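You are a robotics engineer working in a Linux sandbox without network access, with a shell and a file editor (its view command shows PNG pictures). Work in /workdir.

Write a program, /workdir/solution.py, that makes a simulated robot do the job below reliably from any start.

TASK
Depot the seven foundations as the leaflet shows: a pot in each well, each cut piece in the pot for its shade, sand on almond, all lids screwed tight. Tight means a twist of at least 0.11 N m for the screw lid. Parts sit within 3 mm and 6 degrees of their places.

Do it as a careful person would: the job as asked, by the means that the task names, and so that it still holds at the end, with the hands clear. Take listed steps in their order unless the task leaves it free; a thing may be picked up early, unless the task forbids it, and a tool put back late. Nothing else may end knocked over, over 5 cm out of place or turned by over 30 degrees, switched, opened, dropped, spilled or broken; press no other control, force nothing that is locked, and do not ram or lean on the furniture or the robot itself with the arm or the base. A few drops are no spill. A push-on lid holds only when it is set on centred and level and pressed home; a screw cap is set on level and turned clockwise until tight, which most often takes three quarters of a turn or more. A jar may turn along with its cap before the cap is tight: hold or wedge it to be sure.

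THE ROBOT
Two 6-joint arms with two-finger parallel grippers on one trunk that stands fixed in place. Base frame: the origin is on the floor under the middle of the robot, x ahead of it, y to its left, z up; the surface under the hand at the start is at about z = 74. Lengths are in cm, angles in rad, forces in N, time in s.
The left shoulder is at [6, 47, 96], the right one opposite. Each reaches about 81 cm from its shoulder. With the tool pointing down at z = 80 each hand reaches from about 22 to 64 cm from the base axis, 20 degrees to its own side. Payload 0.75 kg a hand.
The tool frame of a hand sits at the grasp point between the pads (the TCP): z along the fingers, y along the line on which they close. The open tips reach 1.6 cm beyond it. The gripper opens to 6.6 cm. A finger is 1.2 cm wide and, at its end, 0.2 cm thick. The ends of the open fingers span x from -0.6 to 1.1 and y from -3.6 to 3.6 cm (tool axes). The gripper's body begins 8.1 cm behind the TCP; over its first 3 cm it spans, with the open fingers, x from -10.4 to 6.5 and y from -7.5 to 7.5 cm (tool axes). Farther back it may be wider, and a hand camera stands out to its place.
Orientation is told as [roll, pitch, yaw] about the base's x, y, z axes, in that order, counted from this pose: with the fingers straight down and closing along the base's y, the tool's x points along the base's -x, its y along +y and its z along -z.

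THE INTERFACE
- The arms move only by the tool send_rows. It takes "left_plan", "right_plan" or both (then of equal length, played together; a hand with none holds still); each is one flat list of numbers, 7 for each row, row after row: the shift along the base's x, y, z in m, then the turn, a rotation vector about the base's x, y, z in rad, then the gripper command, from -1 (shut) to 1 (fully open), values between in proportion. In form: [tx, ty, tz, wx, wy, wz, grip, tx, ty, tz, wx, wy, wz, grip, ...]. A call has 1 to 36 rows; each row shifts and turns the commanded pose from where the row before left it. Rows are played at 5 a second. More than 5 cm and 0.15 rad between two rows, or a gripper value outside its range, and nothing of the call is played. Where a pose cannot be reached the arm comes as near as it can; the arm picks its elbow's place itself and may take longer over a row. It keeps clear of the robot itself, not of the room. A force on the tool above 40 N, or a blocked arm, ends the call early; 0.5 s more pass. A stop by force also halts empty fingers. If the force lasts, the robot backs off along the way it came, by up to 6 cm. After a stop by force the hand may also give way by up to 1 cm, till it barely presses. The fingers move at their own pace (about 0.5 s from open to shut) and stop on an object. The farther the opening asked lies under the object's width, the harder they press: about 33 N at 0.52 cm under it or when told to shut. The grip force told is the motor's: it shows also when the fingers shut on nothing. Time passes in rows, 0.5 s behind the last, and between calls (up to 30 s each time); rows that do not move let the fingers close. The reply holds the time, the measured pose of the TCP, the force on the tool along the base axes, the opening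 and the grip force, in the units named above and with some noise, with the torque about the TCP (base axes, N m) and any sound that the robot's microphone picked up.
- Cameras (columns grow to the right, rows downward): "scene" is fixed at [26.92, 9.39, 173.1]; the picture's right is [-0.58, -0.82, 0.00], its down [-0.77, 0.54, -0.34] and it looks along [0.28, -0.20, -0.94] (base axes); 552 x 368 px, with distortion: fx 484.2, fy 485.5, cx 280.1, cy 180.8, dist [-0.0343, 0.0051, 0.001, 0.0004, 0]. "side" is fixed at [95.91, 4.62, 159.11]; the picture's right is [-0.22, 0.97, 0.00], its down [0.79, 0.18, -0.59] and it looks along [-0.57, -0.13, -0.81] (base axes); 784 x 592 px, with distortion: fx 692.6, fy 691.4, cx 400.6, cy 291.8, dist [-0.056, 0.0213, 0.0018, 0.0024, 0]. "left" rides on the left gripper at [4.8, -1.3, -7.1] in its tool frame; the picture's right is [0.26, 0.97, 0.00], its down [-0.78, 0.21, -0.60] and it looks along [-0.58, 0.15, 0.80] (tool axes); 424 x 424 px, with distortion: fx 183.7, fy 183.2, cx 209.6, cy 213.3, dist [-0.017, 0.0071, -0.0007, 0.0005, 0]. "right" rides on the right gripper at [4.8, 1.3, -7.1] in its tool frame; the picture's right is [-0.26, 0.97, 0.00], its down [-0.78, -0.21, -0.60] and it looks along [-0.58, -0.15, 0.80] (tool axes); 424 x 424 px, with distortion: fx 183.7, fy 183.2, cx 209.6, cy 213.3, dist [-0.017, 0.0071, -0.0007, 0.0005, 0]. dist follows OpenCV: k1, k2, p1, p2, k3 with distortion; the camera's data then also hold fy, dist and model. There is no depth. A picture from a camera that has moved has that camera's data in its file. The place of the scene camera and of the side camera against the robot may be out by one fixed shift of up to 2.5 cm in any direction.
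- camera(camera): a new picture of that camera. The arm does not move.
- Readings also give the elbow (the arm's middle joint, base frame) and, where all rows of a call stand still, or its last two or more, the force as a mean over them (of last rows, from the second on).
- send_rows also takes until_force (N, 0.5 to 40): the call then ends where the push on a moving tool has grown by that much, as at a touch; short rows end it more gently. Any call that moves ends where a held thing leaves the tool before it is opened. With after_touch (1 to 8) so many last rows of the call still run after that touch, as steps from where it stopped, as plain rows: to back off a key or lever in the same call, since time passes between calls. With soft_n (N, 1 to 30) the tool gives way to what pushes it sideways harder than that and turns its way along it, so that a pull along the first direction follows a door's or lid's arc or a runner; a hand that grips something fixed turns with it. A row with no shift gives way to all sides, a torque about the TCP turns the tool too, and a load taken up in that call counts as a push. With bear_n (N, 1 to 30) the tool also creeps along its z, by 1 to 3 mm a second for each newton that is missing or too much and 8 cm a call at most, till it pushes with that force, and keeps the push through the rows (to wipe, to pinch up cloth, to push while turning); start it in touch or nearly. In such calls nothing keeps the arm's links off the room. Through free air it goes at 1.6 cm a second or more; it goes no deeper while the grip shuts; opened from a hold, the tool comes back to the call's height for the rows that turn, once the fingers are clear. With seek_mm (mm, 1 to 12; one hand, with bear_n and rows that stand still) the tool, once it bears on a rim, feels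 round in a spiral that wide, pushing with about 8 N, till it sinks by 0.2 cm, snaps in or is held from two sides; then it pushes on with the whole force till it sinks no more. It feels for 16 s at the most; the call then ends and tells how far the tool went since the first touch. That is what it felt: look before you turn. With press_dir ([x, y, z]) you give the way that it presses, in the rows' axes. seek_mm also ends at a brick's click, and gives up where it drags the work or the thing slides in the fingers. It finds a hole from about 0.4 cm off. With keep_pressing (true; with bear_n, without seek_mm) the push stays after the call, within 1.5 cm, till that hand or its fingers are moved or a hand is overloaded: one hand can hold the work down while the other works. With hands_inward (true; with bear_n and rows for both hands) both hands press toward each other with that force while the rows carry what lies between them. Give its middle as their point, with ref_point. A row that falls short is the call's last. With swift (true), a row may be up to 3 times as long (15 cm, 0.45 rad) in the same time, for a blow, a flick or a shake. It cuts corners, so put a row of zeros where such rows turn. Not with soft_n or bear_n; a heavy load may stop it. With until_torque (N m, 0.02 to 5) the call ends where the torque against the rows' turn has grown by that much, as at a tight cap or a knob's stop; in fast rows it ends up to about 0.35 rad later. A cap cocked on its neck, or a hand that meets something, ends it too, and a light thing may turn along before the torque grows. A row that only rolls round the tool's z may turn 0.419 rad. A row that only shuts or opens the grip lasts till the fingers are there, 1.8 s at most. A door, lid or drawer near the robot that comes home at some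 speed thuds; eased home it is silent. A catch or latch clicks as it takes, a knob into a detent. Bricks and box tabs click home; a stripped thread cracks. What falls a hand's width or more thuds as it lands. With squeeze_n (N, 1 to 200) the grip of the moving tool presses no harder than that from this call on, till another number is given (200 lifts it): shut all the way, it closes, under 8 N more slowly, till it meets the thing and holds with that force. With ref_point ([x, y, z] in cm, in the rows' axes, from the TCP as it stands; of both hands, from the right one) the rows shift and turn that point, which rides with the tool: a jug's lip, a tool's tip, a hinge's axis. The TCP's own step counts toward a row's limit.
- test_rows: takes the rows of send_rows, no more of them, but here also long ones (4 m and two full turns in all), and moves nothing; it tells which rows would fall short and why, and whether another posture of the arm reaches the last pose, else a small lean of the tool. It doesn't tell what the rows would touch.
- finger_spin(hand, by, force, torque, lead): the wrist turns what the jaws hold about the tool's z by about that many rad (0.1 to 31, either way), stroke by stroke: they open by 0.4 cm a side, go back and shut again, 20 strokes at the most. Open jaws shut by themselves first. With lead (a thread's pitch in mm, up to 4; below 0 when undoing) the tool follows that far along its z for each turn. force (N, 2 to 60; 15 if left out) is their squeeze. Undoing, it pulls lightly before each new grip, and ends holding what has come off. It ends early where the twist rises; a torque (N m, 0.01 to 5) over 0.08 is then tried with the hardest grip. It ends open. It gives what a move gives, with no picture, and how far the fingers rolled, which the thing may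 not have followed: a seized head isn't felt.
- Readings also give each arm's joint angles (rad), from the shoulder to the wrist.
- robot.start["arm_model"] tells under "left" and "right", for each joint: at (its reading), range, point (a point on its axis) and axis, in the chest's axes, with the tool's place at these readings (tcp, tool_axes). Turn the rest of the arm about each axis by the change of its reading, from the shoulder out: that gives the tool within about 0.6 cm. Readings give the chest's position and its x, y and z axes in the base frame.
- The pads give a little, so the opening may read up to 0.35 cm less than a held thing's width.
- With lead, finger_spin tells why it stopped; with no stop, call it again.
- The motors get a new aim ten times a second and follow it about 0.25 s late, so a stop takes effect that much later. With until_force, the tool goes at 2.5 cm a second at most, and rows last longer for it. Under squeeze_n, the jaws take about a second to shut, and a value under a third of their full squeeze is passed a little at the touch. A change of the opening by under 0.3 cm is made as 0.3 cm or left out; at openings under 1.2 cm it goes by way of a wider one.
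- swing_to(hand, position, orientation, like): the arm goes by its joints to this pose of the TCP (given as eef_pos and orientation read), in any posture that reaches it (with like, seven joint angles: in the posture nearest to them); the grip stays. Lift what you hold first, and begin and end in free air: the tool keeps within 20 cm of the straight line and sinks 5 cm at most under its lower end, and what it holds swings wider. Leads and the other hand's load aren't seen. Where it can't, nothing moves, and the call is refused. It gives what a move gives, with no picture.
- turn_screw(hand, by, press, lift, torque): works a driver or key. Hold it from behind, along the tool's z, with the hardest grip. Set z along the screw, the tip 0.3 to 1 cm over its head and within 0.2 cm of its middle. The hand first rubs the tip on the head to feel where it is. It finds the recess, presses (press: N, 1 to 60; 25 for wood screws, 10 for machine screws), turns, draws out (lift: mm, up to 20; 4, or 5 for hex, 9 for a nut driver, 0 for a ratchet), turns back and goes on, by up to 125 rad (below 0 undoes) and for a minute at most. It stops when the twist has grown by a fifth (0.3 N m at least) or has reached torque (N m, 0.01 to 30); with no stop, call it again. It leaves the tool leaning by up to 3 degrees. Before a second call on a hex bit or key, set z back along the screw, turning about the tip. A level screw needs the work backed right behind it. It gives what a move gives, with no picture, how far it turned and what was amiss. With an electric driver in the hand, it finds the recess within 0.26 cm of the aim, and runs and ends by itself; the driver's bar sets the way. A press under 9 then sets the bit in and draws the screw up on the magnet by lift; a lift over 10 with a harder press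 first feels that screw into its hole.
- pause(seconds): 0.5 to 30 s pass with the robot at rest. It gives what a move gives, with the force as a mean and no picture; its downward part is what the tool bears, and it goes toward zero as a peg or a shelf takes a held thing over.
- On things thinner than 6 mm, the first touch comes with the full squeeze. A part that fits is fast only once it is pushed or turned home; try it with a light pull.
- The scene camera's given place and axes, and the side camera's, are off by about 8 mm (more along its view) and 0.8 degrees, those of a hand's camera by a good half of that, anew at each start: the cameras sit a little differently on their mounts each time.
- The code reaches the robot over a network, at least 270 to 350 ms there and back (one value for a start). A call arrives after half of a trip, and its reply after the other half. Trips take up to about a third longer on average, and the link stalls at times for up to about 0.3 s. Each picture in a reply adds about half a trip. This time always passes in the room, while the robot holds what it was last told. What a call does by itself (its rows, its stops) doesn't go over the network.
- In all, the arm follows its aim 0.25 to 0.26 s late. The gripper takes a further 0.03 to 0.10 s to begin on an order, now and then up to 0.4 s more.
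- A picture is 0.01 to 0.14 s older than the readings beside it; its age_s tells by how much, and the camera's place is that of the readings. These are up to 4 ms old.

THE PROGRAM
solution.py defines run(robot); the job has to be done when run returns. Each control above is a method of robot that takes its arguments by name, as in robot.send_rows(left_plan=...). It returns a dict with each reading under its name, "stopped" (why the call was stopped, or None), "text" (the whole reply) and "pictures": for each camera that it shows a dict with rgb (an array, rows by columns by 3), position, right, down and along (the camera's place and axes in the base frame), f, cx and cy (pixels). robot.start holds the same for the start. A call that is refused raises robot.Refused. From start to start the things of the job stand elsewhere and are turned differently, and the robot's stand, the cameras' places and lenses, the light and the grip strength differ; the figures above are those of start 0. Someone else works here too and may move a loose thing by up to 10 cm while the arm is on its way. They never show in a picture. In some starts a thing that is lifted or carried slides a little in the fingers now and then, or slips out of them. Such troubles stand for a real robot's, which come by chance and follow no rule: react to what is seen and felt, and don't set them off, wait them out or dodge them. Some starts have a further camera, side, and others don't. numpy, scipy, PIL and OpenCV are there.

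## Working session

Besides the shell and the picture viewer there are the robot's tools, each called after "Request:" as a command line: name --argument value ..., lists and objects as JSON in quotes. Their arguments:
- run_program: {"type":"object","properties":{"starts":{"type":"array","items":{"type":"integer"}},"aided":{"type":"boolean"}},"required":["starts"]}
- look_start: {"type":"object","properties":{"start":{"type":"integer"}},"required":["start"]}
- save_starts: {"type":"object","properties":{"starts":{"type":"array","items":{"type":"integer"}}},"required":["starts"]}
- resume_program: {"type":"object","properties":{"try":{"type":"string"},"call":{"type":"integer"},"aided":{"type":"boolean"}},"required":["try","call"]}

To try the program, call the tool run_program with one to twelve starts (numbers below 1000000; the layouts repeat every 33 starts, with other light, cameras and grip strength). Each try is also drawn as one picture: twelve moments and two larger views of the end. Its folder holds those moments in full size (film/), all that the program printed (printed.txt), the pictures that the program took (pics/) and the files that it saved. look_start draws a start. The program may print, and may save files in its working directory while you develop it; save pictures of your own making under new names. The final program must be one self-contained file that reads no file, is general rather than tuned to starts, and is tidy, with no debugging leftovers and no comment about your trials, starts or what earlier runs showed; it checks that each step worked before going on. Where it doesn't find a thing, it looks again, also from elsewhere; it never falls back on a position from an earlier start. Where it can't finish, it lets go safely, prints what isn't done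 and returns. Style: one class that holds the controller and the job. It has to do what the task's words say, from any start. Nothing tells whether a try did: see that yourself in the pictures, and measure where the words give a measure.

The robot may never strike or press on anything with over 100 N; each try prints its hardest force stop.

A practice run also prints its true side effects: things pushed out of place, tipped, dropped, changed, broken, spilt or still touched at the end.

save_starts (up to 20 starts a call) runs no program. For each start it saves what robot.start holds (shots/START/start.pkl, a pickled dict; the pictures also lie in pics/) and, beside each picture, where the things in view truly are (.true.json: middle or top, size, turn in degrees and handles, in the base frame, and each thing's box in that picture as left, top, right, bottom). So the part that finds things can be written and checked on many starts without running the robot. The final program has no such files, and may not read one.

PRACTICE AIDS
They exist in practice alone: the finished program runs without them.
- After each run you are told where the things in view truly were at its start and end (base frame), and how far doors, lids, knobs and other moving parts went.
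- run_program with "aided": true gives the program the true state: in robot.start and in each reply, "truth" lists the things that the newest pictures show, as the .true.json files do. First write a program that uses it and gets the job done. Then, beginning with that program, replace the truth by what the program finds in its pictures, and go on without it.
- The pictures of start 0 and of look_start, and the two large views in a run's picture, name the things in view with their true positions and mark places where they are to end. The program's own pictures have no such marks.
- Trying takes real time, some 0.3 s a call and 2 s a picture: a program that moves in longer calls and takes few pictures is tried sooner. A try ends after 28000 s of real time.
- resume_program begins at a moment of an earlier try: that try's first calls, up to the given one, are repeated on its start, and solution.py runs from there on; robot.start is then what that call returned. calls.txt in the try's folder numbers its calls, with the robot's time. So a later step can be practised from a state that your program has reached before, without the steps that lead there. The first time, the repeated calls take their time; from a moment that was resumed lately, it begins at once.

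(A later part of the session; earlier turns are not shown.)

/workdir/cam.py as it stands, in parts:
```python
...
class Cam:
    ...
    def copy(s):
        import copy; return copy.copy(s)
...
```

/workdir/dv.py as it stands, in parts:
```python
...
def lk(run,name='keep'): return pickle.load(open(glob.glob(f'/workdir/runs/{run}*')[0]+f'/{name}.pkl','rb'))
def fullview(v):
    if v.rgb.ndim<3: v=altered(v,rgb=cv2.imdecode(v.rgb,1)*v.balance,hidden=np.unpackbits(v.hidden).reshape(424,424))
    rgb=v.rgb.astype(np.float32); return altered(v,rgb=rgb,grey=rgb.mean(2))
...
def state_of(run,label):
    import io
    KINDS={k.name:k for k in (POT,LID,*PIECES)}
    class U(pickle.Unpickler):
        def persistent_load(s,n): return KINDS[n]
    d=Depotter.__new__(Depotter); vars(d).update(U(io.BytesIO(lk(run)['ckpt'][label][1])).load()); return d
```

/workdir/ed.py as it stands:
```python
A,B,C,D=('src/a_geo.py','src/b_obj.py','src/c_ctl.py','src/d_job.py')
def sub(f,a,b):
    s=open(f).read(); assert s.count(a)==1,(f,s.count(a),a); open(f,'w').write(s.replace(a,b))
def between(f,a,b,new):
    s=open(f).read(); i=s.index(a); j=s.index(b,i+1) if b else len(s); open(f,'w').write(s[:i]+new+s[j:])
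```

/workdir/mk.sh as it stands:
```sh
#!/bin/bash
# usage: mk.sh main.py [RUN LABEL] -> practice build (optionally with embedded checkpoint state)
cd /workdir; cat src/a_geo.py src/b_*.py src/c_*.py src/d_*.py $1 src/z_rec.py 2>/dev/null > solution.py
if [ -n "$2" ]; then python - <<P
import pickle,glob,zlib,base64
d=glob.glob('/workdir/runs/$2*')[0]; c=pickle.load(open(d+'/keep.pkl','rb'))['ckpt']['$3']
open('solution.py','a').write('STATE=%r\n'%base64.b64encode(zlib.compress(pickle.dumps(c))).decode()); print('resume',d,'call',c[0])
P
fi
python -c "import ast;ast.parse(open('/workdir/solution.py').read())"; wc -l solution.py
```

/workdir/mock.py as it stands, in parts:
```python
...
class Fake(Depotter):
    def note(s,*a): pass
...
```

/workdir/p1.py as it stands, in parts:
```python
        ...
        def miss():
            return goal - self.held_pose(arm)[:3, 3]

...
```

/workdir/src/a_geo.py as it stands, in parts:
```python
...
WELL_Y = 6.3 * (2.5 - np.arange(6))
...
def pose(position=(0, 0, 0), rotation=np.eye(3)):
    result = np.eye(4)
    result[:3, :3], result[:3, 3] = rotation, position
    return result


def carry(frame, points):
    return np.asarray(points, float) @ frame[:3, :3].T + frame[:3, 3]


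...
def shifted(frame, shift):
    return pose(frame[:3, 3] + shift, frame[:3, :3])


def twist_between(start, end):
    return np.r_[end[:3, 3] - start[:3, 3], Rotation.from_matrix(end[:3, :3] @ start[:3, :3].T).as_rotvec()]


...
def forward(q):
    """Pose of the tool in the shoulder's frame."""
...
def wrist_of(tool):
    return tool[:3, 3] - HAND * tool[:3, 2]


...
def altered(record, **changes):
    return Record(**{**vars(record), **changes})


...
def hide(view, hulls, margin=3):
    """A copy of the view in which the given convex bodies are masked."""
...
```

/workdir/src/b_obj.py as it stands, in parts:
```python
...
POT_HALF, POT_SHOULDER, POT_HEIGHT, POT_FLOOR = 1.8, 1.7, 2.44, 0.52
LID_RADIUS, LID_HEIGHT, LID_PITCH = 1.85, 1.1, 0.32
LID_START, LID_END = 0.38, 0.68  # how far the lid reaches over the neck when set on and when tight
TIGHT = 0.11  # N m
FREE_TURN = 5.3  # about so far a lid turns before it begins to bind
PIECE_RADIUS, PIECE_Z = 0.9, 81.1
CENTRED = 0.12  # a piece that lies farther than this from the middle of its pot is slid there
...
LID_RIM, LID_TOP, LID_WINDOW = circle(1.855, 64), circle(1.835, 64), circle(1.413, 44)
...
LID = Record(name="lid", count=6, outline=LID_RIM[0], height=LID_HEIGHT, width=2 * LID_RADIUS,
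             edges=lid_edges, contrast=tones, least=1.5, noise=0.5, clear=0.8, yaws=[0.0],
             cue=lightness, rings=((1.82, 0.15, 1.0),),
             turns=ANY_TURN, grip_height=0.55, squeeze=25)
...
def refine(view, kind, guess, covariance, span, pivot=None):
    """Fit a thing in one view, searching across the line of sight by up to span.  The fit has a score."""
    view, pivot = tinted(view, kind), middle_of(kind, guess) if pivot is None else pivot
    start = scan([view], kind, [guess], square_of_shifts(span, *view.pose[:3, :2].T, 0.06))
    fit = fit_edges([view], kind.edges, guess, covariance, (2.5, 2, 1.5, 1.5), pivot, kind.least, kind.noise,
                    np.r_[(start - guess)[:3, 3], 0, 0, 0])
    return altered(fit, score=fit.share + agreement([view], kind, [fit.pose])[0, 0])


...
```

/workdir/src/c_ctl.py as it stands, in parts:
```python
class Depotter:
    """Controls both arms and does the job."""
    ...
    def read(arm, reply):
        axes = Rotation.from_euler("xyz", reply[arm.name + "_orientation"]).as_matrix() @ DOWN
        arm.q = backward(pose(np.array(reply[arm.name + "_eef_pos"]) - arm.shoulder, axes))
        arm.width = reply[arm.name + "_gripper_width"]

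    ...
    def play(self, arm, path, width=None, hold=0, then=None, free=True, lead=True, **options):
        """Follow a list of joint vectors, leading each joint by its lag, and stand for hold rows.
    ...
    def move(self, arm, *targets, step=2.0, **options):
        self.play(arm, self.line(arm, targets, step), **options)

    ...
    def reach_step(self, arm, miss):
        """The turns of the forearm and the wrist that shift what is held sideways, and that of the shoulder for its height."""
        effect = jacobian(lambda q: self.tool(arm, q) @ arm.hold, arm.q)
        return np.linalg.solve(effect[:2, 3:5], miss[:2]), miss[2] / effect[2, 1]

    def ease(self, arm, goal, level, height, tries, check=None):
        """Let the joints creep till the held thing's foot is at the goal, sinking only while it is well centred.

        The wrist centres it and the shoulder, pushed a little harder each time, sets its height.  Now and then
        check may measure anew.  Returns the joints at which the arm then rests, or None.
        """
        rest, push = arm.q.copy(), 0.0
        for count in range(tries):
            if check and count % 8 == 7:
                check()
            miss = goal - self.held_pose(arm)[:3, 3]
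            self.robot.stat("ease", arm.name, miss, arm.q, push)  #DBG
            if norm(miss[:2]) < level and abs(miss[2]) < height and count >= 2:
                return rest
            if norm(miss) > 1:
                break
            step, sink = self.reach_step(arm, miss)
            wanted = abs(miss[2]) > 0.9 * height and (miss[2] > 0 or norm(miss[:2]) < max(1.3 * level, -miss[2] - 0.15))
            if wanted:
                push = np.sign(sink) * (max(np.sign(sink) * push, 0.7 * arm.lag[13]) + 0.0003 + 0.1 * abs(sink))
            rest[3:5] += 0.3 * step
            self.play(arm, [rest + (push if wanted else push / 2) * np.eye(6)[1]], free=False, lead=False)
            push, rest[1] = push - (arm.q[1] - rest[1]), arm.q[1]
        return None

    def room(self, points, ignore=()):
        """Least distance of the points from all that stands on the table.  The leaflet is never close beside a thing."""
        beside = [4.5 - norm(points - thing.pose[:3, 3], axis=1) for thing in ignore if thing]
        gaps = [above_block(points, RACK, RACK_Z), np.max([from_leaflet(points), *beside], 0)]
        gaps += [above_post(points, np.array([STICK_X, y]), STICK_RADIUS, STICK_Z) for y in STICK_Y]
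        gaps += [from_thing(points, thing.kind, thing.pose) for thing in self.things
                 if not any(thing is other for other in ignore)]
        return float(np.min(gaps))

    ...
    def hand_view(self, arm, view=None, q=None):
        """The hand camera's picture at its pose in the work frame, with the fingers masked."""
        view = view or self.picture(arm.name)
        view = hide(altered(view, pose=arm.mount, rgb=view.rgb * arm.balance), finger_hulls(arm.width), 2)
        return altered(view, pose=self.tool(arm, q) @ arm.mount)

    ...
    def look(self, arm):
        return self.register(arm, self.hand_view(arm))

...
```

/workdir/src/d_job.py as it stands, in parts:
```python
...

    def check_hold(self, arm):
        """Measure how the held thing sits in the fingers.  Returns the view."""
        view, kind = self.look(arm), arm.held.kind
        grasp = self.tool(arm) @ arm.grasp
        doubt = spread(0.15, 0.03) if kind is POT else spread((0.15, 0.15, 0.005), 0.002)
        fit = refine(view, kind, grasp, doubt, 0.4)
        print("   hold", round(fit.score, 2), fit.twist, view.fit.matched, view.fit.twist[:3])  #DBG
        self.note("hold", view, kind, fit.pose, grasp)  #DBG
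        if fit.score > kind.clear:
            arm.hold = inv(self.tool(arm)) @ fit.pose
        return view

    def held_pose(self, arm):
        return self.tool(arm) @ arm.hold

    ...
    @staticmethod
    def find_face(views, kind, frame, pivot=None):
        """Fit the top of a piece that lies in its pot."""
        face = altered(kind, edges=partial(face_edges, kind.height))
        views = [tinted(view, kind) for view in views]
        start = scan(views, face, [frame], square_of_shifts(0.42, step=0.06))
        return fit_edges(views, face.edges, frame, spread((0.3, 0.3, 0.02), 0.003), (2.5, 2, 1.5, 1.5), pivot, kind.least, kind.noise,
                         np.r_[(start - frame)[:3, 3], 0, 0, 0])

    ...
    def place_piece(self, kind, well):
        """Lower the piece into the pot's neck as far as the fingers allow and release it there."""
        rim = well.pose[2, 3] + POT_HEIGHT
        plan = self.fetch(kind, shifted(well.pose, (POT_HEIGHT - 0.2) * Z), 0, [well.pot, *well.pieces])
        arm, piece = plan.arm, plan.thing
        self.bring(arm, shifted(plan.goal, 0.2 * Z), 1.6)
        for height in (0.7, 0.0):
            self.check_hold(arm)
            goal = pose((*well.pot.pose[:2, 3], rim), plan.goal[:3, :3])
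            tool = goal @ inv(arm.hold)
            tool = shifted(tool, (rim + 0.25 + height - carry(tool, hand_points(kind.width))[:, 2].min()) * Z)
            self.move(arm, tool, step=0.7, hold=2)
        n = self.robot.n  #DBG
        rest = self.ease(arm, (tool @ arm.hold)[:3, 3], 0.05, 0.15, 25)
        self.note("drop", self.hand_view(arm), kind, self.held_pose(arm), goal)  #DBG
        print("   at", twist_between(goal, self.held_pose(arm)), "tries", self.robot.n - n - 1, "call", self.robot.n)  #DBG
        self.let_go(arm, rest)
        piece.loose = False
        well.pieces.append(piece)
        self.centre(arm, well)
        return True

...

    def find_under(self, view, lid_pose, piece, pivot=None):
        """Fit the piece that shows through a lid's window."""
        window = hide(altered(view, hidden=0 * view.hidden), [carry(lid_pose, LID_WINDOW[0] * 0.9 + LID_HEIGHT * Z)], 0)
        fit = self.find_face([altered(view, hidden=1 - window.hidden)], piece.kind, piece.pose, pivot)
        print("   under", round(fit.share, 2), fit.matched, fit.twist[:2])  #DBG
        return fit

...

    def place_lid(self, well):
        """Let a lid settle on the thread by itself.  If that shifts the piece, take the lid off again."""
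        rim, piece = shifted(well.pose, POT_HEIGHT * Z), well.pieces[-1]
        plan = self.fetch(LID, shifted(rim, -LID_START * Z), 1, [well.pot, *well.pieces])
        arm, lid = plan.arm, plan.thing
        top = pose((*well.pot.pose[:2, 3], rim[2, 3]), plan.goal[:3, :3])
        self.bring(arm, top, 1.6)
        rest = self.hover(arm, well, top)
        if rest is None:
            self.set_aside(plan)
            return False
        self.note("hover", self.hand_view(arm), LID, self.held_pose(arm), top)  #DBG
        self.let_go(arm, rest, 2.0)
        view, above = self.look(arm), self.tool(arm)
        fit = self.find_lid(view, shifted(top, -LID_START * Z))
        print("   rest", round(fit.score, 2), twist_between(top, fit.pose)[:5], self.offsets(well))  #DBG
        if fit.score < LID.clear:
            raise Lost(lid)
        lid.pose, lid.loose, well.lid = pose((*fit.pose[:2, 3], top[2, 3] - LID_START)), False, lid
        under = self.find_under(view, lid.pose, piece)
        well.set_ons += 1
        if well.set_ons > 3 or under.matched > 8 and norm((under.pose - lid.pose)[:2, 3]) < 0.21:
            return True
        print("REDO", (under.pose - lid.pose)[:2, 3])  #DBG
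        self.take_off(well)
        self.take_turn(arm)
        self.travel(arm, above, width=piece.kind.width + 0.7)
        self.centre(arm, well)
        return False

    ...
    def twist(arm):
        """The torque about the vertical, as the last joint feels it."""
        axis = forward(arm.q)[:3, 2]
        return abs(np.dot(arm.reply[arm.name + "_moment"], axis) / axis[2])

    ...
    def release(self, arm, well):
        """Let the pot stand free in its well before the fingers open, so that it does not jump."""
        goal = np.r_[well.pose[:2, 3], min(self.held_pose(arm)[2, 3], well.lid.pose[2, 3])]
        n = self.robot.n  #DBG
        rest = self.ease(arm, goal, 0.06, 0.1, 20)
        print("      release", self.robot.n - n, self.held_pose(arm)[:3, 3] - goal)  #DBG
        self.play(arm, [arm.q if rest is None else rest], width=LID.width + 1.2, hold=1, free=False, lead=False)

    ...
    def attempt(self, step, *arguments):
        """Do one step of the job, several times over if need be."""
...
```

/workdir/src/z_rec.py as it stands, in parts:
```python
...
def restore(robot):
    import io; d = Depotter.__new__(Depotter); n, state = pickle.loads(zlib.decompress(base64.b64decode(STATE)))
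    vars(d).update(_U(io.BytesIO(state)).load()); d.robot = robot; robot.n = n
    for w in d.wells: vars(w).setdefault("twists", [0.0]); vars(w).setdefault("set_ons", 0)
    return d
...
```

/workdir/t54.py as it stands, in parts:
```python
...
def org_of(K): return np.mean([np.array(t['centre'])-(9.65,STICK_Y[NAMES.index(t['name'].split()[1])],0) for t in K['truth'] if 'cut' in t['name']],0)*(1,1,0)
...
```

```bash
cd /workdir; cat t54.py | head -30; cat > t102.py <<'E'
from t54 import *
import glob,os
for d in sorted(glob.glob('runs/032*')):
    run=os.path.basename(d); K=lk(run); org=org_of(K); N=K['notes']
    for i,x in enumerate(N):
        if x[0]!='hover': continue
        top=x[1].extra; w=int(np.argmin(abs(WELL_Y-top[1,3]))); c=org[:2]+(0,WELL_Y[w])
        j=i
        while N[j-1][0]=='hold' : j-=1
        out=[]
        for y in N[max(j,i-5):i+3]:
            g=lambda p:[t for t in y[1].truth if p in t['name'] and norm(np.array(t['centre'][:2])-c)<2]
            L=g('lid'); P=g('pot'); Q=g('piece')
            if not L: out.append(y[0]+' ?'); continue
            out.append('%s e%.1f T%.0f t%d'%(y[0][:3],(y[3][2,3]-top[2,3])*10,(L[0]['centre'][2]-0.55-77.64)*10,L[0]['tilt']))
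        print(run[-3:],w,x[4],' | '.join(out))
E
python t102.py | cut -c1-200
```

```text
from dv import *
# per well: piece offset from its pot (mm) after drop / before lid / after open / at the end, with lid hover data
def org_of(K): return np.mean([np.array(t['centre'])-(9.65,STICK_Y[NAMES.index(t['name'].split()[1])],0) for t in K['truth'] if 'cut' in t['name']],0)*(1,1,0)
def state(tr,org,i):
    c=org[:2]+(0,WELL_Y[i]); pot=[t for t in tr if 'pot' in t['name'] and norm(np.array(t['centre'][:2])-c)<2.5]
    out=[]
    for nm in [NAMES[i]]+['sand']*int(i==5):
        pc=[t for t in tr if nm in t['name']]
        out.append((np.array(pc[0]['centre'][:2])-pot[0]['centre'][:2],pc[0]['tilt'],pc[0]['yaw'],pot[0]['tilt']) if pot and pc else None)
    return out
fmt=lambda S:'/'.join('-' if s is None else f"{s[0][0]*10:.0f},{s[0][1]*10:.0f}"+(f"t{s[1]}" if s[1] else '')+(f"P{s[3]}" if s[3] else '') for s in S)
if __name__=='__main__':
  for d in sorted(glob.glob(f'runs/{sys.argv[1]}*')):
    run=d.split('/')[1]; K=lk(run); org=org_of(K); N=K['notes']; print('##',run)
    for j,(l,v,k,T,n) in enumerate(N):
        if l!='hover': continue
        top=v.extra; i=np.abs(WELL_Y-top[1,3]).argmin(); tw=twist_between(top,T)
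        o=N[j+1]; r=N[j+2]; e=(v.pose[:3,3]-top[:3,3])*(1,1,0); u=e/norm(e); w=np.cross(Z,u); uv=lambda t:np.array([t[:3]@u,t[:3]@w,t[2]])*10
        print(i,v.arm[0],round(np.degrees(np.arccos(-v.tool[2,2]))),n,'hov',uv(tw).round(1),'open',uv(twist_between(top,o[3])).round(1),'rest',uv(twist_between(top,r[3])).round(1),'|',fmt(state(N[j-1][1].truth,org,i)),fmt(state(v.truth,org,i)),fmt(state(o[1].truth,org,i)),fmt(state(r[1].truth,org,i)))
115 0 485 hold ? | hold ? | hold ? | hold ? | hover ? | open ? | rest ?
115 1 586 hol e18.9 T18 t0 | hol e4.4 T4 t0 | hol e3.4 T3 t0 | hol e-0.2 T-1 t0 | hov e-0.3 T-1 t0 | ope e-0.6 T-4 t0 | res e-5.5 T-4 t0
115 1 738 hol e16.7 T16 t0 | hol e4.6 T4 t0 | hol e3.7 T3 t0 | hol e1.1 T0 t0 | hol e0.3 T-1 t1 | hov e-0.7 T-1 t1 | ope e-0.2 T-4 t0 | res e-5.4 T-4 t0
115 2 884 hold ? | hold ? | hold ? | hold ? | hold ? | hover ? | open ? | rest ?
115 3 1038 hol e16.8 T17 t0 | hol e1.9 T2 t0 | hol e1.0 T1 t0 | hov e-0.5 T0 t0 | ope e-0.5 T-4 t0 | res e-5.9 T-4 t0
115 4 1130 hol e17.1 T18 t1 | hol e3.1 T4 t0 | hol e-0.0 T1 t0 | hol e-0.7 T0 t1 | hov e-0.4 T0 t0 | ope e-0.6 T-4 t0 | res e-5.5 T-4 t0
115 5 1191 hold ? | hold ? | hover ? | open ? | rest ?
118 0 432 hol e16.3 T17 t0 | hol e2.2 T3 t0 | hol e0.2 T1 t0 | hov e-0.4 T0 t0 | ope e-0.8 T-4 t0 | res e-5.6 T-4 t0
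118 1 539 hold ? | hold ? | hold ? | hold ? | hold ? | hover ? | open ? | rest ?
118 2 645 hol e17.5 T17 t0 | hol e4.4 T4 t1 | hol e2.9 T3 t1 | hol e0.2 T0 t1 | hov e-0.3 T-1 t0 | ope e-0.3 T-4 t0 | res e-4.3 T-4 t0
118 3 780 hol e18.6 T19 t1 | hol e3.7 T4 t1 | hol e1.4 T2 t0 | hol e-1.0 T-1 t0 | hov e-1.0 T-1 t0 | ope e-1.3 T-4 t0 | res e-6.8 T-4 t0
118 4 883 hold ? | hold ? | hold ? | hover ? | open ? | rest ?
118 5 961 hold ? | hold ? | hold ? | hold ? | hover ? | open ? | rest ?
118 5 1013 hold ? | hold ? | hold ? | hold ? | hover ? | open ? | rest ?
121 1 415 hold ? | hold ? | hold ? | hold ? | hold ? | hover ? | open ? | rest ?
121 2 560 hold ? | hold ? | hold ? | hold ? | hover ? | open ? | rest ?
121 3 683 hol e17.0 T17 t1 | hol e3.5 T3 t0 | hol e1.8 T1 t0 | hol e-0.1 T0 t0 | hov e-0.5 T-1 t0 | ope e-0.6 T-4 t0 | res e-5.2 T-4 t0
121 4 782 hol e16.0 T15 t1 | hol e2.9 T1 t0 | hol e1.8 T0 t0 | hol e-1.0 T-2 t0 | hov e-1.0 T-2 t0 | ope e-1.4 T-4 t0 | res e-4.6 T-4 t0
121 5 859 hol e15.1 T12 t2 | hol e3.7 T1 t1 | hol e1.2 T-2 t1 | hov e-0.4 T-3 t1 | ope e-0.3 T-4 t0 | res e-4.7 T-4 t0
121 5 928 hol e16.8 T16 t0 | hol e3.0 T2 t0 | hol e0.5 T0 t0 | hov e-0.4 T-1 t0 | ope e-0.6 T-4 t0 | res e-4.7 T-4 t0
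121 5 1004 hold ? | hold ? | hold ? | hold ? | hover ? | open ? | rest ?
131 1 547 hold ? | hold ? | hold ? | hold ? | hold ? | hover ? | open ? | rest ?
131 2 682 hold ? | hold ? | hold ? | hold ? | hold ? | hover ? | open ? | rest ?
131 3 791 hol e16.5 T16 t0 | hol e2.5 T2 t0 | hol e1.5 T1 t1 | hol e0.5 T0 t0 | hov e-0.4 T-1 t0 | ope e-1.2 T-4 t0 | res e-4.9 T-4 t0
131 4 893 hol e14.4 T15 t0 | hol e3.2 T3 t1 | hol e1.9 T2 t0 | hol e0.3 T1 t0 | hol e-1.3 T-1 t0 | hov e-1.2 T-1 t0 | ope e-1.4 T-4 t0 | res e-6.1 T-4 t0
131 5 972 hol e16.4 T17 t0 | hol e2.5 T3 t0 | hol e2.1 T3 t0 | hol e-2.1 T-1 t0 | hov e-2.1 T-1 t0 | ope e-2.2 T-4 t0 | res e-6.4 T-4 t0
141 0 580 hold ? | hold ? | hold ? | hold ? | hover ? | open ? | rest ?
141 0 669 hold ? | hold ? | hold ? | hold ? | hover ? | open ? | rest ?
141 1 744 hold ? | hold ? | hold ? | hover ? | open ? | rest ?
141 2 833 hold ? | hold ? | hold ? | hover ? | open ? | rest ?
141 2 984 hol e7.0 T8 t37 | hol e5.6 T6 t39 | hol e1.3 T2 t63 | hol e-0.7 T0 t64 | hol e-1.2 T0 t64 | hov e-1.7 T-1 t64 | ope e-2.4 T-12 t90 | res e-4.2 T-12 t90
141 2 1091 hol e6.0 T-12 t92 | hol e5.0 T-12 t90 | hol e3.0 T-12 t90 | hol e-6.8 T-9 t85 | hol e-2.0 T-5 t83 | hov e-2.5 T-5 t83 | ope e-2.2 T-18 t160 | res e-2.6 T-18 t160
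141 3 1178 hol e11.4 T13 t2 | hol e11.7 T13 t1 | hol e1.0 T3 t1 | hol e1.6 T3 t2 | hol e-1.8 T0 t2 | hov e-1.7 T0 t2 | ope e-1.4 T-1 t14 | res e-3.6 T-1 t14
```

```bash
cd /workdir; grep -h "touch" runs/03[012]*/out.txt | cut -c1-120 | head -40; grep -n -B3 -A12 "call 7[89].\|call 8[0-5]." runs/032_start121/out.txt | grep -A9 "pick lid" | cut -c1-160 | head -30; grep -A8 "pick lid" runs/032_start141/out.txt | tail -22 | cut -c1-160
```

```text
      touch 0 [0.11 0.1  0.18] [-1.7, -0.7, 4.8] shift [-0.08  0.06 -0.  ]
      touch 0 [0.15 0.12 0.15] [-0.3, -0.2, 7.0] shift [-0.21 -0.1  -0.  ]
      touch 0 [0.15 0.13 0.18] [1.3, 0.7, 6.8] shift [ 0.05  0.07 -0.  ]
      touch 0 [0.14 0.05 0.12] [-6.8, -2.1, 7.5] shift [ 0.1  -0.13 -0.  ]
      touch 0 [0.08 0.05 0.13] [-1.1, -1.6, 6.3] shift [-0.04 -0.09 -0.  ]
      touch -12 [ 0.16 -0.01  0.11] [-2.1, 3.1, 6.0] shift [-0.21  0.17 -0.  ]
      touch -9 [0.04 0.02 0.14] [-3.7, 4.1, 6.4] shift [-0.15  0.12 -0.  ]
      touch -9 [ 0.16 -0.17  0.14] [-3.4, 4.4, 2.3] shift [ 0.19 -0.23 -0.  ]
      touch -18 [0.06 0.18 0.07] [-0.6, -0.4, 5.5] shift [-0.13 -0.03 -0.  ]
      touch 0 [0.1  0.08 0.05] [-0.9, 0.7, 7.4] shift [ 0.12  0.03 -0.  ]
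      touch -18 [0.01 0.17 0.14] [-6.2, -7.0, 4.6] shift [ 0.18  0.18 -0.  ]
      touch -18 [0.15 0.17 0.14] [-7.6, -8.8, 4.5] shift [-0.12 -0.1  -0.  ]
      touch -18 [0.03 0.04 0.14] [-5.8, -7.5, 3.7] shift [-0.1  -0.09 -0.  ]
      touch -18 [0.09 0.12 0.13] [2.7, 4.2, 6.6] shift [ 0.06  0.12 -0.  ]
      touch 0 [0.13 0.06 0.12] [-5.3, -3.5, 6.8] shift [ 0.12 -0.02 -0.  ]
      touch 0 [0.2 0.1 0.1] [0.2, 0.4, 6.3] shift [ 0.13  0.   -0.  ]
      touch 0 [0.05 0.02 0.06] [-5.5, -1.8, 5.7] shift [ 0.02  0.19 -0.  ]
      touch 0 [0.01 0.06 0.1 ] [-3.6, -2.2, 8.5] shift [ 0.37  0.04 -0.  ]
      touch 0 [0.15 0.1  0.12] [0.7, 1.2, 7.8] shift [-0.13 -0.07 -0.  ]
      touch 0 [0.15 0.12 0.11] [-4.9, -3.3, 8.5] shift [-0.12 -0.05 -0.  ]
      touch 0 [0.07 0.02 0.12] [-1.8, -0.9, 8.3] shift [-0.13 -0.06 -0.  ]
      touch 0 [0.12 0.02 0.09] [-3.5, -2.0, 8.1] shift [ 0.28  0.13 -0.  ]
      touch 0 [ 0.06 -0.05  0.14] [-3.6, 2.3, 6.3] shift [ 0.02 -0.13 -0.  ]
      touch -3 [ 0.01 -0.05  0.07] [-4.0, -5.0, 5.4] shift [ 0.08  0.13 -0.  ]
      touch 0 [0.2  0.1  0.07] [2.0, 0.4, 9.9] shift [ 0.05 -0.15 -0.  ]
      touch 0 [-0.08 -0.03  0.06] [-5.1, -3.5, 7.1] shift [ 0.12 -0.01 -0.  ]
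      touch 0 [0.11 0.13 0.04] [-6.7, -3.9, 5.9] shift [-0.1  -0.08 -0.  ]
      touch 0 [0.1  0.08 0.06] [-4.2, -2.2, 5.5] shift [-0.14 -0.13 -0.  ]
      touch 0 [ 0.11 -0.17  0.08] [2.7, -2.9, 8.3] shift [-0.1   0.27 -0.  ]
280:pick lid right -28 [ 13.2 -32.   74. ] call 830
281-   sight 1.68 [ 0.02 -0.03  0.03] 26
282-   grip 3.6 23.8 [ 0.12  0.06 -0.06]
283-   hold 1.26 [ 0.    0.11 -0.    0.    0.    0.  ] 138 [-0.06  0.1   0.02]
284-   hold 1.24 [ 0.01  0.11 -0.   -0.    0.   -0.  ] 118 [-0.01 -0.01 -0.  ]
285-   under 0.95 36 [0.12 0.02]
286-   hold 1.3 [ 0.    0.11 -0.   -0.    0.    0.  ] 115 [-0.02 -0.01 -0.01]
287-   under 0.89 34 [-0.01 -0.05]
288:   hover [ 0.    0.02 -0.04 -0.    0.01  0.  ] tries 15 call 858
289-   let go [-0.01 -0.05  0.01 -0.   -0.   -0.  ] 4.38 0.0
--
300-pick lid right -28 [ -8.8 -15.   74.8] call 903
   hold 0.95 [ 0.07  0.11 -0.   -0.   -0.    0.  ] 158 [-0.01 -0.03  0.  ]
   hold 0.98 [ 0.06  0.12 -0.   -0.    0.    0.  ] 155 [0.   0.01 0.01]
--
pick lid right -28 [ -4.8 -24.2  74.9] call 1007
   sight 1.26 [ 0.07 -0.06 -0.11] 71
   grip 3.6 25.4 [-0.1  -0.07  0.  ]
   hold 1.32 [-0.    0.02  0.    0.   -0.   -0.  ] 166 [-0.   -0.01  0.06]
   hold 0.95 [ 0.07 -0.14 -0.    0.   -0.    0.  ] 152 [ 0.01 -0.01 -0.01]
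   under 0.33 13 [0.27 0.08]
   hover [ 0.18  0.28  0.86  0.01 -0.01  0.  ] tries 0 call 1018
   hold 1.09 [ 0.   -0.06 -0.   -0.    0.    0.  ] 157 [ 0.02 -0.01 -0.02]
   hold 0.97 [-0.02 -0.06 -0.   -0.    0.   -0.  ] 148 [0.02 0.   0.01]
--
pick lid right -28 [ -1.1 -34.4  74.1] call 1138
   sight 1.64 [-0.01 -0.11 -0.09] 16
   grip 3.6 25.1 [-0.07 -0.03  0.04]
   hold 1.58 [0.01 0.   0.   0.   0.   0.  ] 163 [-0.03 -0.03  0.03]
   hold 1.53 [-0.01  0.    0.    0.    0.    0.  ] 166 [ 0.02  0.01 -0.02]
   under 0.72 23 [-0.09 -0.17]
   hover [ 0.34  0.27  1.14  0.02 -0.02 -0.01] tries 0 call 1150
   hold 1.62 [-0.01 -0.01  0.   -0.    0.    0.  ] 159 [-0.04 -0.02  0.02]
   hold 1.68 [-0.01 -0.01  0.    0.    0.   -0.  ] 127 [-0.05 -0.01  0.06]
```

```bash
cd /workdir; for s in 115 118 121 131 141; do echo == $s; grep -h "rest \|REDO\|screwed\|^\[(" runs/032_start$s/out.txt | cut -c1-110; done; tail -32 runs/032_start141/out.txt | cut -c1-130
```

```text
== 115
   rest 1.78 [ 0.02 -0.03 -0.56 -0.02 -0.01] TRUE -1,1
   screwed 1.26 -0.05 True TRUE 0,0 call 554
   rest 1.77 [ 0.07  0.18 -0.55  0.02  0.  ] TRUE -1,-2
REDO [-0.11 -0.31]
   rest 1.77 [-0.08  0.02 -0.54  0.03 -0.  ] TRUE -1,0
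   screwed 1.51 -0.02 True TRUE -1,0 call 843
   rest 1.84 [ 0.01  0.   -0.35 -0.01  0.02] TRUE -1,-3t14
   screwed 1.46 -0.02 True TRUE 0,3 call 1015
   rest 1.83 [ 0.03  0.01 -0.59  0.02 -0.  ] TRUE -1,0
   screwed 1.5 -0.03 True TRUE -1,0 call 1099
   rest 1.84 [ 0.   -0.02 -0.55 -0.    0.02] TRUE 0,0
   screwed 1.54 -0.06 True TRUE 0,0 call 1173
   rest 1.82 [ 0.06 -0.03 -0.45 -0.02 -0.01] TRUE 1,1/0,0
   screwed 1.5 -0.07 True TRUE 0,0/-1,-1 call 1252
[(True, 1, True, True), (True, 1, True, True), (True, 1, True, True), (True, 1, True, True), (True, 1, True, T
== 118
   rest 1.77 [ 0.03 -0.01 -0.56  0.01 -0.02] TRUE -1,0
   screwed 1.48 -0.12 True TRUE -1,0 call 497
   rest 1.62 [-0.02 -0.   -0.47  0.01 -0.  ] TRUE 0,0
   screwed 1.38 -0.04 True TRUE 1,0 call 612
   rest 1.54 [-0.    0.01 -0.43 -0.01  0.  ] TRUE -1,1
   screwed 1.43 -0.02 True TRUE -2,1 call 751
   rest 1.71 [-0.03  0.02 -0.68 -0.01 -0.  ] TRUE -1,0
   screwed 1.56 -0.14 True TRUE 0,0 call 856
   rest 1.66 [ 0.01 -0.01 -0.66  0.01 -0.02] TRUE -1,0
   screwed 1.5 -0.15 True TRUE -1,0 call 932
   rest 1.69 [-0.01 -0.02 -0.6   0.   -0.  ] TRUE 0,1/-2,0
REDO [-0.22 -0.03]
   rest 1.75 [-0.02 -0.07 -0.63  0.01 -0.02] TRUE -1,1/-3,0
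   screwed 1.51 -0.22 True TRUE 0,1/-2,0 call 1056
[(True, 1, True, True), (True, 1, True, True), (True, 1, True, True), (True, 1, True, True), (True, 1, True, T
== 121
   rest 1.85 [-0.03 -0.01 -0.55  0.01 -0.01] TRUE 0,-1
   screwed 1.59 0.06 True TRUE 0,-1 call 511
   rest 1.84 [ 0.01  0.11 -0.52  0.02 -0.01] TRUE 0,-1
   screwed 1.61 -0.05 True TRUE 0,-1 call 646
   rest 1.8 [ 0.03  0.05 -0.52  0.02 -0.01] TRUE -1,1
   screwed 1.55 -0.01 True TRUE 0,0 call 754
   rest 1.82 [ 0.05  0.01 -0.46 -0.01 -0.03] TRUE 0,1
   screwed 1.49 -0.01 True TRUE 0,0 call 830
   rest 1.8 [-0.04 -0.   -0.47 -0.01 -0.01] TRUE 0,0/-2,-2
REDO [-0.13 -0.27]
   rest 1.81 [ 0.02 -0.04 -0.47 -0.02 -0.01] TRUE 0,1/-2,-1
REDO [-0.16 -0.15]
   rest 0.98 [ 0.01 -0.07 -0.49 -0.    0.  ] TRUE -
REDO [-0.28 -0.11]
[(False, 0, False, False), (True, 1, True, True), (True, 1, True, True), (True, 1, True, True), (True, 1, True
== 131
   rest 1.68 [-0.    0.04 -0.62 -0.    0.01] TRUE 1,0
   screwed 1.48 -0.1 True TRUE 0,1 call 637
   rest 1.59 [ 0.03 -0.02 -0.46  0.    0.  ] TRUE 0,0
   screwed 1.51 -0.19 True TRUE 1,0 call 757
   rest 1.65 [-0.03 -0.03 -0.49  0.    0.  ] TRUE 0,0
   screwed 1.54 -0.14 True TRUE 0,0 call 849
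   rest 1.71 [ 0.02 -0.05 -0.61  0.   -0.02] TRUE -2,0
   screwed 1.44 -0.12 True TRUE -2,-1 call 944
   rest 1.64 [ 0.   -0.06 -0.64  0.    0.  ] TRUE 1,1/1,1
   screwed 1.43 -0.15 True TRUE 0,0/0,1 call 1043
[(True, 0, False, False), (True, 1, True, True), (True, 1, True, True), (True, 1, True, True), (True, 1, True,
== 141
   rest 1.8 [-0.01  0.13 -0.55 -0.    0.  ] TRUE 0,-2
REDO [ 0.08 -0.25]
   rest 1.77 [ 0.06  0.02 -0.57 -0.   -0.  ] TRUE -1,-1
   screwed 1.47 -0.16 True TRUE -2,-1 call 718
   rest 1.79 [-0.02  0.05 -0.59  0.01 -0.  ] TRUE 1,-1
   screwed 1.4 -0.08 True TRUE 0,0 call 810
   rest 1.81 [ 0.03  0.13 -0.46  0.01 -0.01] TRUE -3,-3
REDO [-0.32 -0.26]
   rest 0.55 [ 0.19  0.12 -0.42 -0.    0.01] TRUE -2,-1
   rest 1.02 [ 0.28  0.19 -0.26 -0.    0.01] TRUE -
   rest 1.78 [-0.07 -0.06 -0.36 -0.    0.02] TRUE -2,-3t14
[(True, 1, True, True), (True, 1, True, True), (True, 1, True, False), (True, 1, True, False), (True, 1, False
   rest 1.78 [-0.07 -0.06 -0.36 -0.    0.02] TRUE -2,-3t14
   under 0.97 30 [-0.37 -0.14]
== checkpoint lid-3 1182
   strokes right 6 1.2 call 1182
      lid 1.29 [-0.    0.31  0.23  0.02 -0.  ] TRUE -2,-3t14
      0.90:0.01 [0.08 0.08 0.07] [ 5.  5. -1.] 3.64
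      1.80:0.00 [0.17 0.13 0.16] [-7. -9.  5.] 3.64
      2.40:0.03 [0.19 0.05 0.08] [-7. -7.  3.] 3.64
      release 8 [0.04 0.01 0.1 ]
      lid 0.8 [-0.03  0.19  0.33 -0.03 -0.01] TRUE -4,1t17
      STOPPED stopped in row 10 (right hand): the torque grew by the amount asked; the commanded pose is now the measured one 3.64
      3.30:0.03 [ 0.22  0.52 -0.15] [0. 0. 0.] 3.64
      release 20 [ 0.05 -0.02  0.38]
      lid 1.13 [-0.03 -0.06  0.01 -0.02  0.01] TRUE -1,4t15
      4.20:0.06 [0.19 0.09 0.16] [11.  8. -0.] 3.6
      5.10:0.03 [ 0.62 -0.31  0.25] [-4. -6.  5.] 3.6
      release 20 [ 0.08 -0.06  0.18]
      lid 0.09 [ 0.06 -0.07 -0.32  0.   -0.  ] TRUE 4,1
LOST None  [-0.16 -2.96 79.35] call 1263
   strokes right 6 1.2 call 1265
      lid 0.44 [ 0.09 -0.27 -0.29  0.02  0.01] TRUE -
LOST None  [-0.05 -3.03 79.27] call 1271
   strokes right 6 1.2 call 1273
      lid 0.36 [ 0.06 -0.23 -0.3   0.02  0.01] TRUE -
LOST None  [-0.09 -3.02 79.33] call 1278
   strokes right 6 1.2 call 1280
      lid 0.42 [ 0.04 -0.3  -0.37  0.    0.  ] TRUE -
LOST None  [-0.27 -3.28 78.94] call 1290
   strokes right 6 1.2 call 1292
      lid 0.35 [ 0.04 -0.29 -0.35  0.01  0.01] TRUE -
LOST None  [-0.22 -3.13 79.19] call 1296
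[(True, 1, True, True), (True, 1, True, True), (True, 1, True, False), (True, 1, True, False), (True, 1, False, False), (True, 2, 
```

```bash
cd /workdir; cat > t103.py <<'E'
from t54 import *
import glob,os
R=[]
class Q:
    def stat(s,*a): pass
for d in sorted(glob.glob('runs/032*')+glob.glob('runs/029*')):
    run=os.path.basename(d); K=lk(run); org=org_of(K); N=K['notes']
    if 'pieces' not in K['ckpt']: continue
    D=state_of(run,'pieces'); done=set()
    for i,x in enumerate(N):
        if x[0]!='hover': continue
        top=x[1].extra; w=int(np.argmin(abs(WELL_Y-top[1,3]))); c=org[:2]+(0,WELL_Y[w])
        if w in done or not D.wells[w].pieces: continue
        done.add(w); well=D.wells[w]; pc=well.pieces[-1]
        j=i
        while N[j-1][0]=='hold' : j-=1
        k=0
        for y in N[j:i]:
            if norm(y[3][:2,3]-top[:2,3])>1 or y[3][2,3]-top[2,3]>1: continue
            g=lambda p:[t for t in y[1].truth if p in t['name'] and norm(np.array(t['centre'][:2])-c)<2]
            L=g('lid'); P=g('pot')
            v=fullview(y[1]); window=hide(altered(v,hidden=0*v.hidden),[carry(y[3],LID_WINDOW[0]*0.9+LID_HEIGHT*Z)],0)
            f=Depotter.find_face([altered(v,hidden=1-window.hidden)],pc.kind,pc.pose)
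            A=(y[3]-well.pot.pose)[:2,3]; B=A-f.twist[:2]
            T=np.array(L[0]['centre'][:2])-P[0]['centre'][:2] if L and P else np.full(2,np.nan)
            u=(v.pose[:2,3]-top[:2,3]); 
            R.append((run[-3:],w,k,f.matched,*A,*B,*T,*u)); k+=1
pickle.dump(R,open('/tmp/r103.pkl','wb'))
M=np.array([r[1:] for r in R],float); ok=M[:,2]>12; print(len(M),ok.mean())
first=ok&(M[:,1]==0); d=(M[:,3:5]-M[:,5:7])*10; print('A-B first',d[first].mean(0),d[first].std(0))
for nm,sel in (('first',first),('later',ok&(M[:,1]>0))):
    s=sel&~np.isnan(M[:,7]); print(nm,s.sum())
    for g in (0,.3,.5,.7,1):
        e=((1-g)*M[s,3:5]+g*M[s,5:7]-M[s,7:9])*10; print('  gain',g,e.mean(0),e.std(0),np.sqrt(max((e**2).mean()-.167,0)).round(2))
for r in sorted(set(x[0] for x in R)): print(r,' '.join('%d:%.1f,%.1f'%(M[i,0],*d[i]) for i in range(len(M)) if R[i][0]==r and first[i]))
print(np.abs(M[:,9:11]).mean(0))
E
python t103.py
```

```text
134 1.0
A-B first [ 0.17 -0.07] [0.33 0.52]
first 24
  gain 0 [ 0.13 -0.05] [0.51 0.86] 0.58
  gain 0.3 [ 0.09 -0.02] [0.46 0.74] 0.46
  gain 0.5 [ 0.06 -0.01] [0.44 0.67] 0.4
  gain 0.7 [0.03 0.01] [0.44 0.62] 0.35
  gain 1 [-0.01  0.03] [0.45 0.59] 0.33
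later 39
  gain 0 [ 0.14 -0.12] [0.46 0.65] 0.41
  gain 0.3 [ 0.14 -0.08] [0.44 0.55] 0.3
  gain 0.5 [ 0.13 -0.05] [0.44 0.5 ] 0.26
  gain 0.7 [ 0.13 -0.03] [0.45 0.48] 0.25
  gain 1 [0.13 0.01] [0.5 0.5] 0.3
104 0:0.4,0.1 1:0.2,-0.5 2:0.1,-0.3 3:-0.2,0.1 4:0.1,0.9 5:-0.2,-0.4
108 1:0.4,0.1 2:0.2,-0.4 3:0.4,0.2 4:0.1,-0.1 5:0.2,-0.7
110 0:0.5,0.1 1:0.1,-0.1 2:-0.2,-0.6 3:-0.4,-0.2 4:0.2,0.1 5:0.2,-0.0
113 0:0.4,0.1 1:0.2,-1.0 2:0.6,-0.4 3:0.3,0.1 4:0.8,-0.1 5:0.3,-1.0
115 0:-0.2,0.1 1:0.6,0.5 2:0.4,-0.5 3:0.4,-0.5 4:0.2,-0.4 5:0.6,-0.0
118 0:-0.3,-0.2 1:-0.2,-0.2 2:0.3,0.9 3:-0.1,0.1 4:0.5,-0.0 5:0.2,-0.4
121 1:-0.3,-0.1 2:0.0,0.4 3:0.2,0.7 4:0.1,0.8 5:1.2,0.2
131 1:-0.0,-0.0 2:0.5,-0.3 3:-0.1,-0.5 4:0.0,0.0 5:0.4,-0.1
141 0:0.1,0.8 1:-0.1,0.6 2:0.1,0.8 3:-0.7,-1.9
[0.87 0.96]
```

```bash
cd /workdir; cat > t104.py <<'E'
from t54 import *
import os,glob
R=[]
for d in sorted(glob.glob('runs/032*')):
    run=os.path.basename(d); K=lk(run); L=lk(run,'log'); E={s[0]:s for s in K['stat'] if s[1]=='ease'}
    if 'pieces' not in K['ckpt']: continue
    D=state_of(run,'pieces'); band={a.name:a.lag[13] for a in D.arms}; print(run,[(a.lag[12:18]*1e3).round(1) for a in D.arms])
    for x in K['notes']:
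        if x[0]!='hover': continue
        n=x[4]-1; seq=[]
        while n in E or n-1 in E:
            if n in E: seq.append(E[n])
            n-=1
        seq=seq[::-1]
        for a,b in zip(seq,seq[1:]):
            dq=(b[4]-a[4])*1e3; miss=a[3]; wanted=abs(miss[2])>0.099 and (miss[2]>0 or norm(miss[:2])<max(1.3*.055,-miss[2]-.15))
            push=(b[5]*1e3+dq[1])*(1 if wanted else .5)
            R.append((push/band[a[2]]/1e3,*dq,-(b[3]-a[3])[2]*10,norm((b[3]-a[3])[:2])*10,norm(wrist_of(forward(a[4])))))
R=np.array(R); print(len(R))
for lo,hi in ((-2,.1),(.1,.45),(.45,.7),(.7,.8),(.8,.9),(.9,1),(1,1.2),(1.2,3)):
    s=(R[:,0]>=lo)&(R[:,0]<hi)
    if s.sum(): print(lo,hi,s.sum(),'dsh',np.percentile(R[s,2],[5,50,90,98]).round(1),'del',np.percentile(R[s,3],[2,10,50,90,98]).round(1),'dz',np.percentile(R[s,7],[2,10,50,90]).round(1),'lat',np.percentile(R[s,8],[50,90]).round(1))
print(R[np.argsort(R[:,7])[:12]].round(1)); print(np.percentile(R[:,9],[10,50,90]))
E
python t104.py
```

```text
032_start115 [array([ 2.7, 14.5,  6.9,  1.8,  2.9,  2.3]), array([ 2.4, 15.4,  5.9,  1.3,  1.7,  1.2])]
032_start118 [array([ 2.2, 15.9,  5. ,  1.7,  2.2,  3. ]), array([ 2.7, 14.8,  5. ,  1.8,  1.7,  2.9])]
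032_start121 [array([ 2.8, 15.7,  5.8,  2.7,  2.6,  2.5]), array([ 2.1, 15.8,  5.9,  1.9,  2. ,  2.6])]
032_start127 [array([ 1.8, 15.2,  4.2,  2. ,  1.5,  3. ]), array([ 1.5, 13.7,  6.5,  1.1,  2.9,  3.6])]
032_start131 [array([ 1.9, 13.9,  5.2,  2. ,  1.8,  2.4]), array([ 1.7, 14.7,  5.5,  1.2,  2.8,  1.9])]
032_start141 [array([ 1.9, 14.7,  6.6,  1.7,  2.8,  1.8]), array([ 2. , 15.2,  5.4,  1.6,  2.4,  2.1])]
647
-2 0.1 21 dsh [-2.9 -0.2  0.5  0.7] del [-3.6 -1.5  0.4  3.1 11. ] dz [-0.8 -0.2  0.3  1.3] lat [0.5 2.3]
0.1 0.45 82 dsh [-0.9  0.   0.6  1.1] del [-4.2 -1.5 -0.1  1.6  2.2] dz [-0.6 -0.3  0.   0.4] lat [0.5 1.7]
0.45 0.7 93 dsh [-0.7  0.2  0.7  1.7] del [-3.3 -1.4  0.   1.2  2.2] dz [-1.1 -0.5  0.   0.4] lat [0.4 1.7]
0.7 0.8 57 dsh [-0.6  0.3  1.1  1.4] del [-2.1 -1.7 -0.1  2.2  2.9] dz [-0.9 -0.6 -0.1  0.1] lat [0.4 1.1]
0.8 0.9 89 dsh [-0.8  0.2  0.9  1.2] del [-1.9 -0.9  0.   1.8  3.1] dz [-1.2 -0.6 -0.1  0.1] lat [0.2 1.5]
0.9 1 81 dsh [-0.4  0.4  1.9  6. ] del [-2.  -1.2 -0.   1.4  2.5] dz [-2.3 -1.1 -0.2  0.1] lat [0.3 1.2]
1 1.2 142 dsh [-0.4  0.5  2.2  4.2] del [-3.1 -1.7  0.   1.3  3.9] dz [-1.9 -1.1 -0.2  0. ] lat [0.2 1.1]
1.2 3 68 dsh [-0.3  0.5  2.2  4.8] del [-3.3 -2.  -0.   1.2  2. ] dz [-2.1 -1.1 -0.2 -0. ] lat [0.2 0.7]
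[[  3.7  -3.5  16.7   0.5  -6.    6.6  -4.7 -11.    5.4  51.7]
 [  1.    0.4   6.   -0.6   1.4   4.5   0.6  -3.8   1.9  50.5]
 [  1.2  -0.8   6.1  -1.3   4.4   0.5  -5.7  -3.3   0.4  52.3]
 [  0.9  -0.4   6.9  -1.2   0.3   0.2  -0.3  -2.9   0.9  53. ]
 [  1.1  -0.6   4.6  -0.1   1.6  -1.1  -0.7  -2.6   0.6  51.2]
 [  1.3  -0.3   5.2   1.    2.4   1.6  -1.2  -2.2   1.6  53.9]
 [  1.   -0.6  -1.3  11.4   2.2  -7.4  -4.2  -2.1   1.9  53.3]
 [  1.    0.2   3.1   0.7  -3.   -0.    3.4  -1.9   0.8  46.8]
 [  1.1   0.6   5.3  -1.6   0.2   5.9   0.6  -1.9   1.8  52.4]
 [  1.1  -0.1  -1.1   9.4  -0.7  -6.9  -0.5  -1.9   1.5  53.9]
 [  1.7   0.1   4.1  -3.    0.9   5.6  -2.6  -1.8   0.7  51.4]
 [  1.   -0.6   4.1  -0.    0.5   1.2  -1.1  -1.8   0.9  53.4]]
[44.66 51.43 53.44]
```

```bash
cd /workdir
python - <<'E'
from ed import *
between(C,"    def ease(self","    def room(",'''    def ease(self, arm, goal, level, heights, tries, check=None):
        """Let the joints creep till the held thing's foot is over the goal and between the two heights.

        The wrist centres it.  The shoulder sets its height, pushed too gently to slip and only while it is well
        centred.  Now and then check may measure the goal anew.  Returns the joints at which the arm rests, or None.
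        """
        rest = arm.q.copy()
        for count in range(tries):
            if check and count % 6 == 5:
                goal = check()
            miss = goal - self.held_pose(arm)[:3, 3]
            aside, too_low, too_high = norm(miss[:2]), -miss[2] < heights[0], -miss[2] > heights[1]
            self.robot.stat("ease", arm.name, miss, arm.q, 0)  #DBG
            if aside < level and not (too_low or too_high) and count >= 2:
                return rest
            if norm(miss) > 1:
                break
            step, sink = self.reach_step(arm, miss)
            push = 0.8 * arm.lag[13] + 0.4 * max(abs(sink) - 0.005, 0)
            wanted = too_low or too_high and aside < max(1.5 * level, -miss[2] - 0.15)
            rest[3:5] += 0.3 * step
            self.play(arm, [rest + wanted * np.sign(sink) * push * np.eye(6)[1]], hold=int(wanted), free=False, lead=False)
            rest[1] = arm.q[1]
        return None

''')
sub(D,"self.ease(arm, (tool @ arm.hold)[:3, 3], 0.05, 0.15, 25)","self.ease(arm, (tool @ arm.hold)[:3, 3], 0.05, (-0.15, 0.15), 30)")
sub(D,"self.ease(arm, goal, 0.06, 0.1, 20)","self.ease(arm, goal, 0.06, (-0.1, 0.1), 20)")
sub(D,'''    def check_hold(self, arm):
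        """Measure how the held thing sits in the fingers.  Returns the view."""
        view, kind = self.look(arm), arm.held.kind
''','''    def check_hold(self, arm, view=None):
        """Measure how the held thing sits in the fingers."""
        view, kind = view or self.look(arm), arm.held.kind
''')
sub(D,'''fit.twist, view.fit.matched, view.fit.twist[:3])  #DBG''','''fit.twist[:3])  #DBG''')
sub(D,'''            arm.hold = inv(self.tool(arm)) @ fit.pose
        return view
''','''            arm.hold = inv(self.tool(arm)) @ fit.pose
''')
sub(D,"def find_face(views, kind, frame, pivot=None):","def find_face(views, kind, frame):")
sub(D,"(2.5, 2, 1.5, 1.5), pivot, kind.least, kind.noise,\n                         np.r_[(start - frame)","(2.5, 2, 1.5, 1.5), None, kind.least, kind.noise,\n                         np.r_[(start - frame)")
between(D,"    def find_under(self","    def place_lid(",'''    def find_under(self, view, lid_pose, piece):
        """Fit the piece that shows through a lid's window."""
        window = hide(altered(view, hidden=0 * view.hidden), [carry(lid_pose, LID_WINDOW[0] * 0.9 + LID_HEIGHT * Z)], 0)
        fit = self.find_face([altered(view, hidden=1 - window.hidden)], piece.kind, piece.pose)
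        print("   under", round(fit.share, 2), fit.matched, fit.twist[:2])  #DBG
        return fit

    def aim_lid(self, arm, well):
        """Measure the held lid and, by the piece under it, the pot.  Returns where to let the lid's foot go."""
        view = self.hand_view(arm)
        self.check_hold(arm, view)
        fit = self.find_under(view, self.held_pose(arm), well.pieces[-1])
        trusted = fit.matched > 12 and norm(fit.twist[:2]) < 0.3
        return well.pot.pose[:3, 3] + trusted * fit.twist[:3] * (1, 1, 0) + (POT_HEIGHT - 0.14) * Z

    def feel_rim(self, arm, top):
        """Rest the held lid on the rim, well off its middle, to learn how low it hangs."""
        tool = shifted(top, 0.5 * self.tool(arm)[:3, 1]) @ inv(arm.hold)
        self.move(arm, shifted(tool, 0.6 * Z), step=0.7, hold=2)
        for depth in (0.3, 0.5, 0.7):
            self.move(arm, shifted(tool, -depth * Z), step=0.3, hold=2, free=False)
            height = self.held_pose(arm)[2, 3] - top[2, 3]
            if height > 0.2 - depth:
                break
        print("   feel", depth, round(height, 3), arm.reply[arm.name + "_ft_force"])  #DBG
        self.note("feel", self.hand_view(arm), LID, self.held_pose(arm), top)  #DBG
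        arm.grasp = arm.hold = inv(self.tool(arm)) @ shifted(self.held_pose(arm), -(height + GIVE) * Z)
        self.move(arm, shifted(self.tool(arm), 0.7 * Z), step=0.7, hold=2)

    def hover(self, arm, well, top):
        """Centre the held lid and bring its skirt just over the neck.  Returns the joints at rest there, or None."""
        for _ in range(3):
            self.check_hold(arm)
            self.feel_rim(arm, top)
            for height in (0.8, 0.35):
                goal = self.aim_lid(arm, well)
                self.move(arm, pose(goal + height * Z, top[:3, :3]) @ inv(arm.hold), step=0.7, hold=2)
            n = self.robot.n  #DBG
            rest = self.ease(arm, goal, 0.06, (-0.4, 0.06), 120, partial(self.aim_lid, arm, well))
            print("   hover", twist_between(top, self.held_pose(arm)), "tries", self.robot.n - n, "call", self.robot.n)  #DBG
            if rest is not None:
                return rest
            self.move(arm, shifted(top, 1.6 * Z) @ inv(arm.hold), hold=2)
        return None

''')
sub(B,"TIGHT = 0.11  # N m\n","TIGHT = 0.11  # N m\nGIVE = 0.03  # by so much the hand gives, unread, when it rests on something\n")
E
cat > e23.py <<'E'


TAIL = 3
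def main(robot, keep):
    d = restore(robot)
    for a in d.arms: d.read(a, robot.start)
    for well in d.wells:
        d.attempt(d.place_lid, well)
E
grep -n "check_hold\|sight_through" src/*.py | cut -c1-120; ./mk.sh e23.py 032_start141 pieces
```

```text
src/d_job.py:216:            self.check_hold(arm)
src/d_job.py:219:    def check_hold(self, arm, view=None):
src/d_job.py:250:        self.check_hold(arm)
src/d_job.py:409:            self.check_hold(arm)
src/d_job.py:442:        self.check_hold(arm, view)
src/d_job.py:464:            self.check_hold(arm)
resume /workdir/runs/032_start141 call 548
1770 solution.py
```

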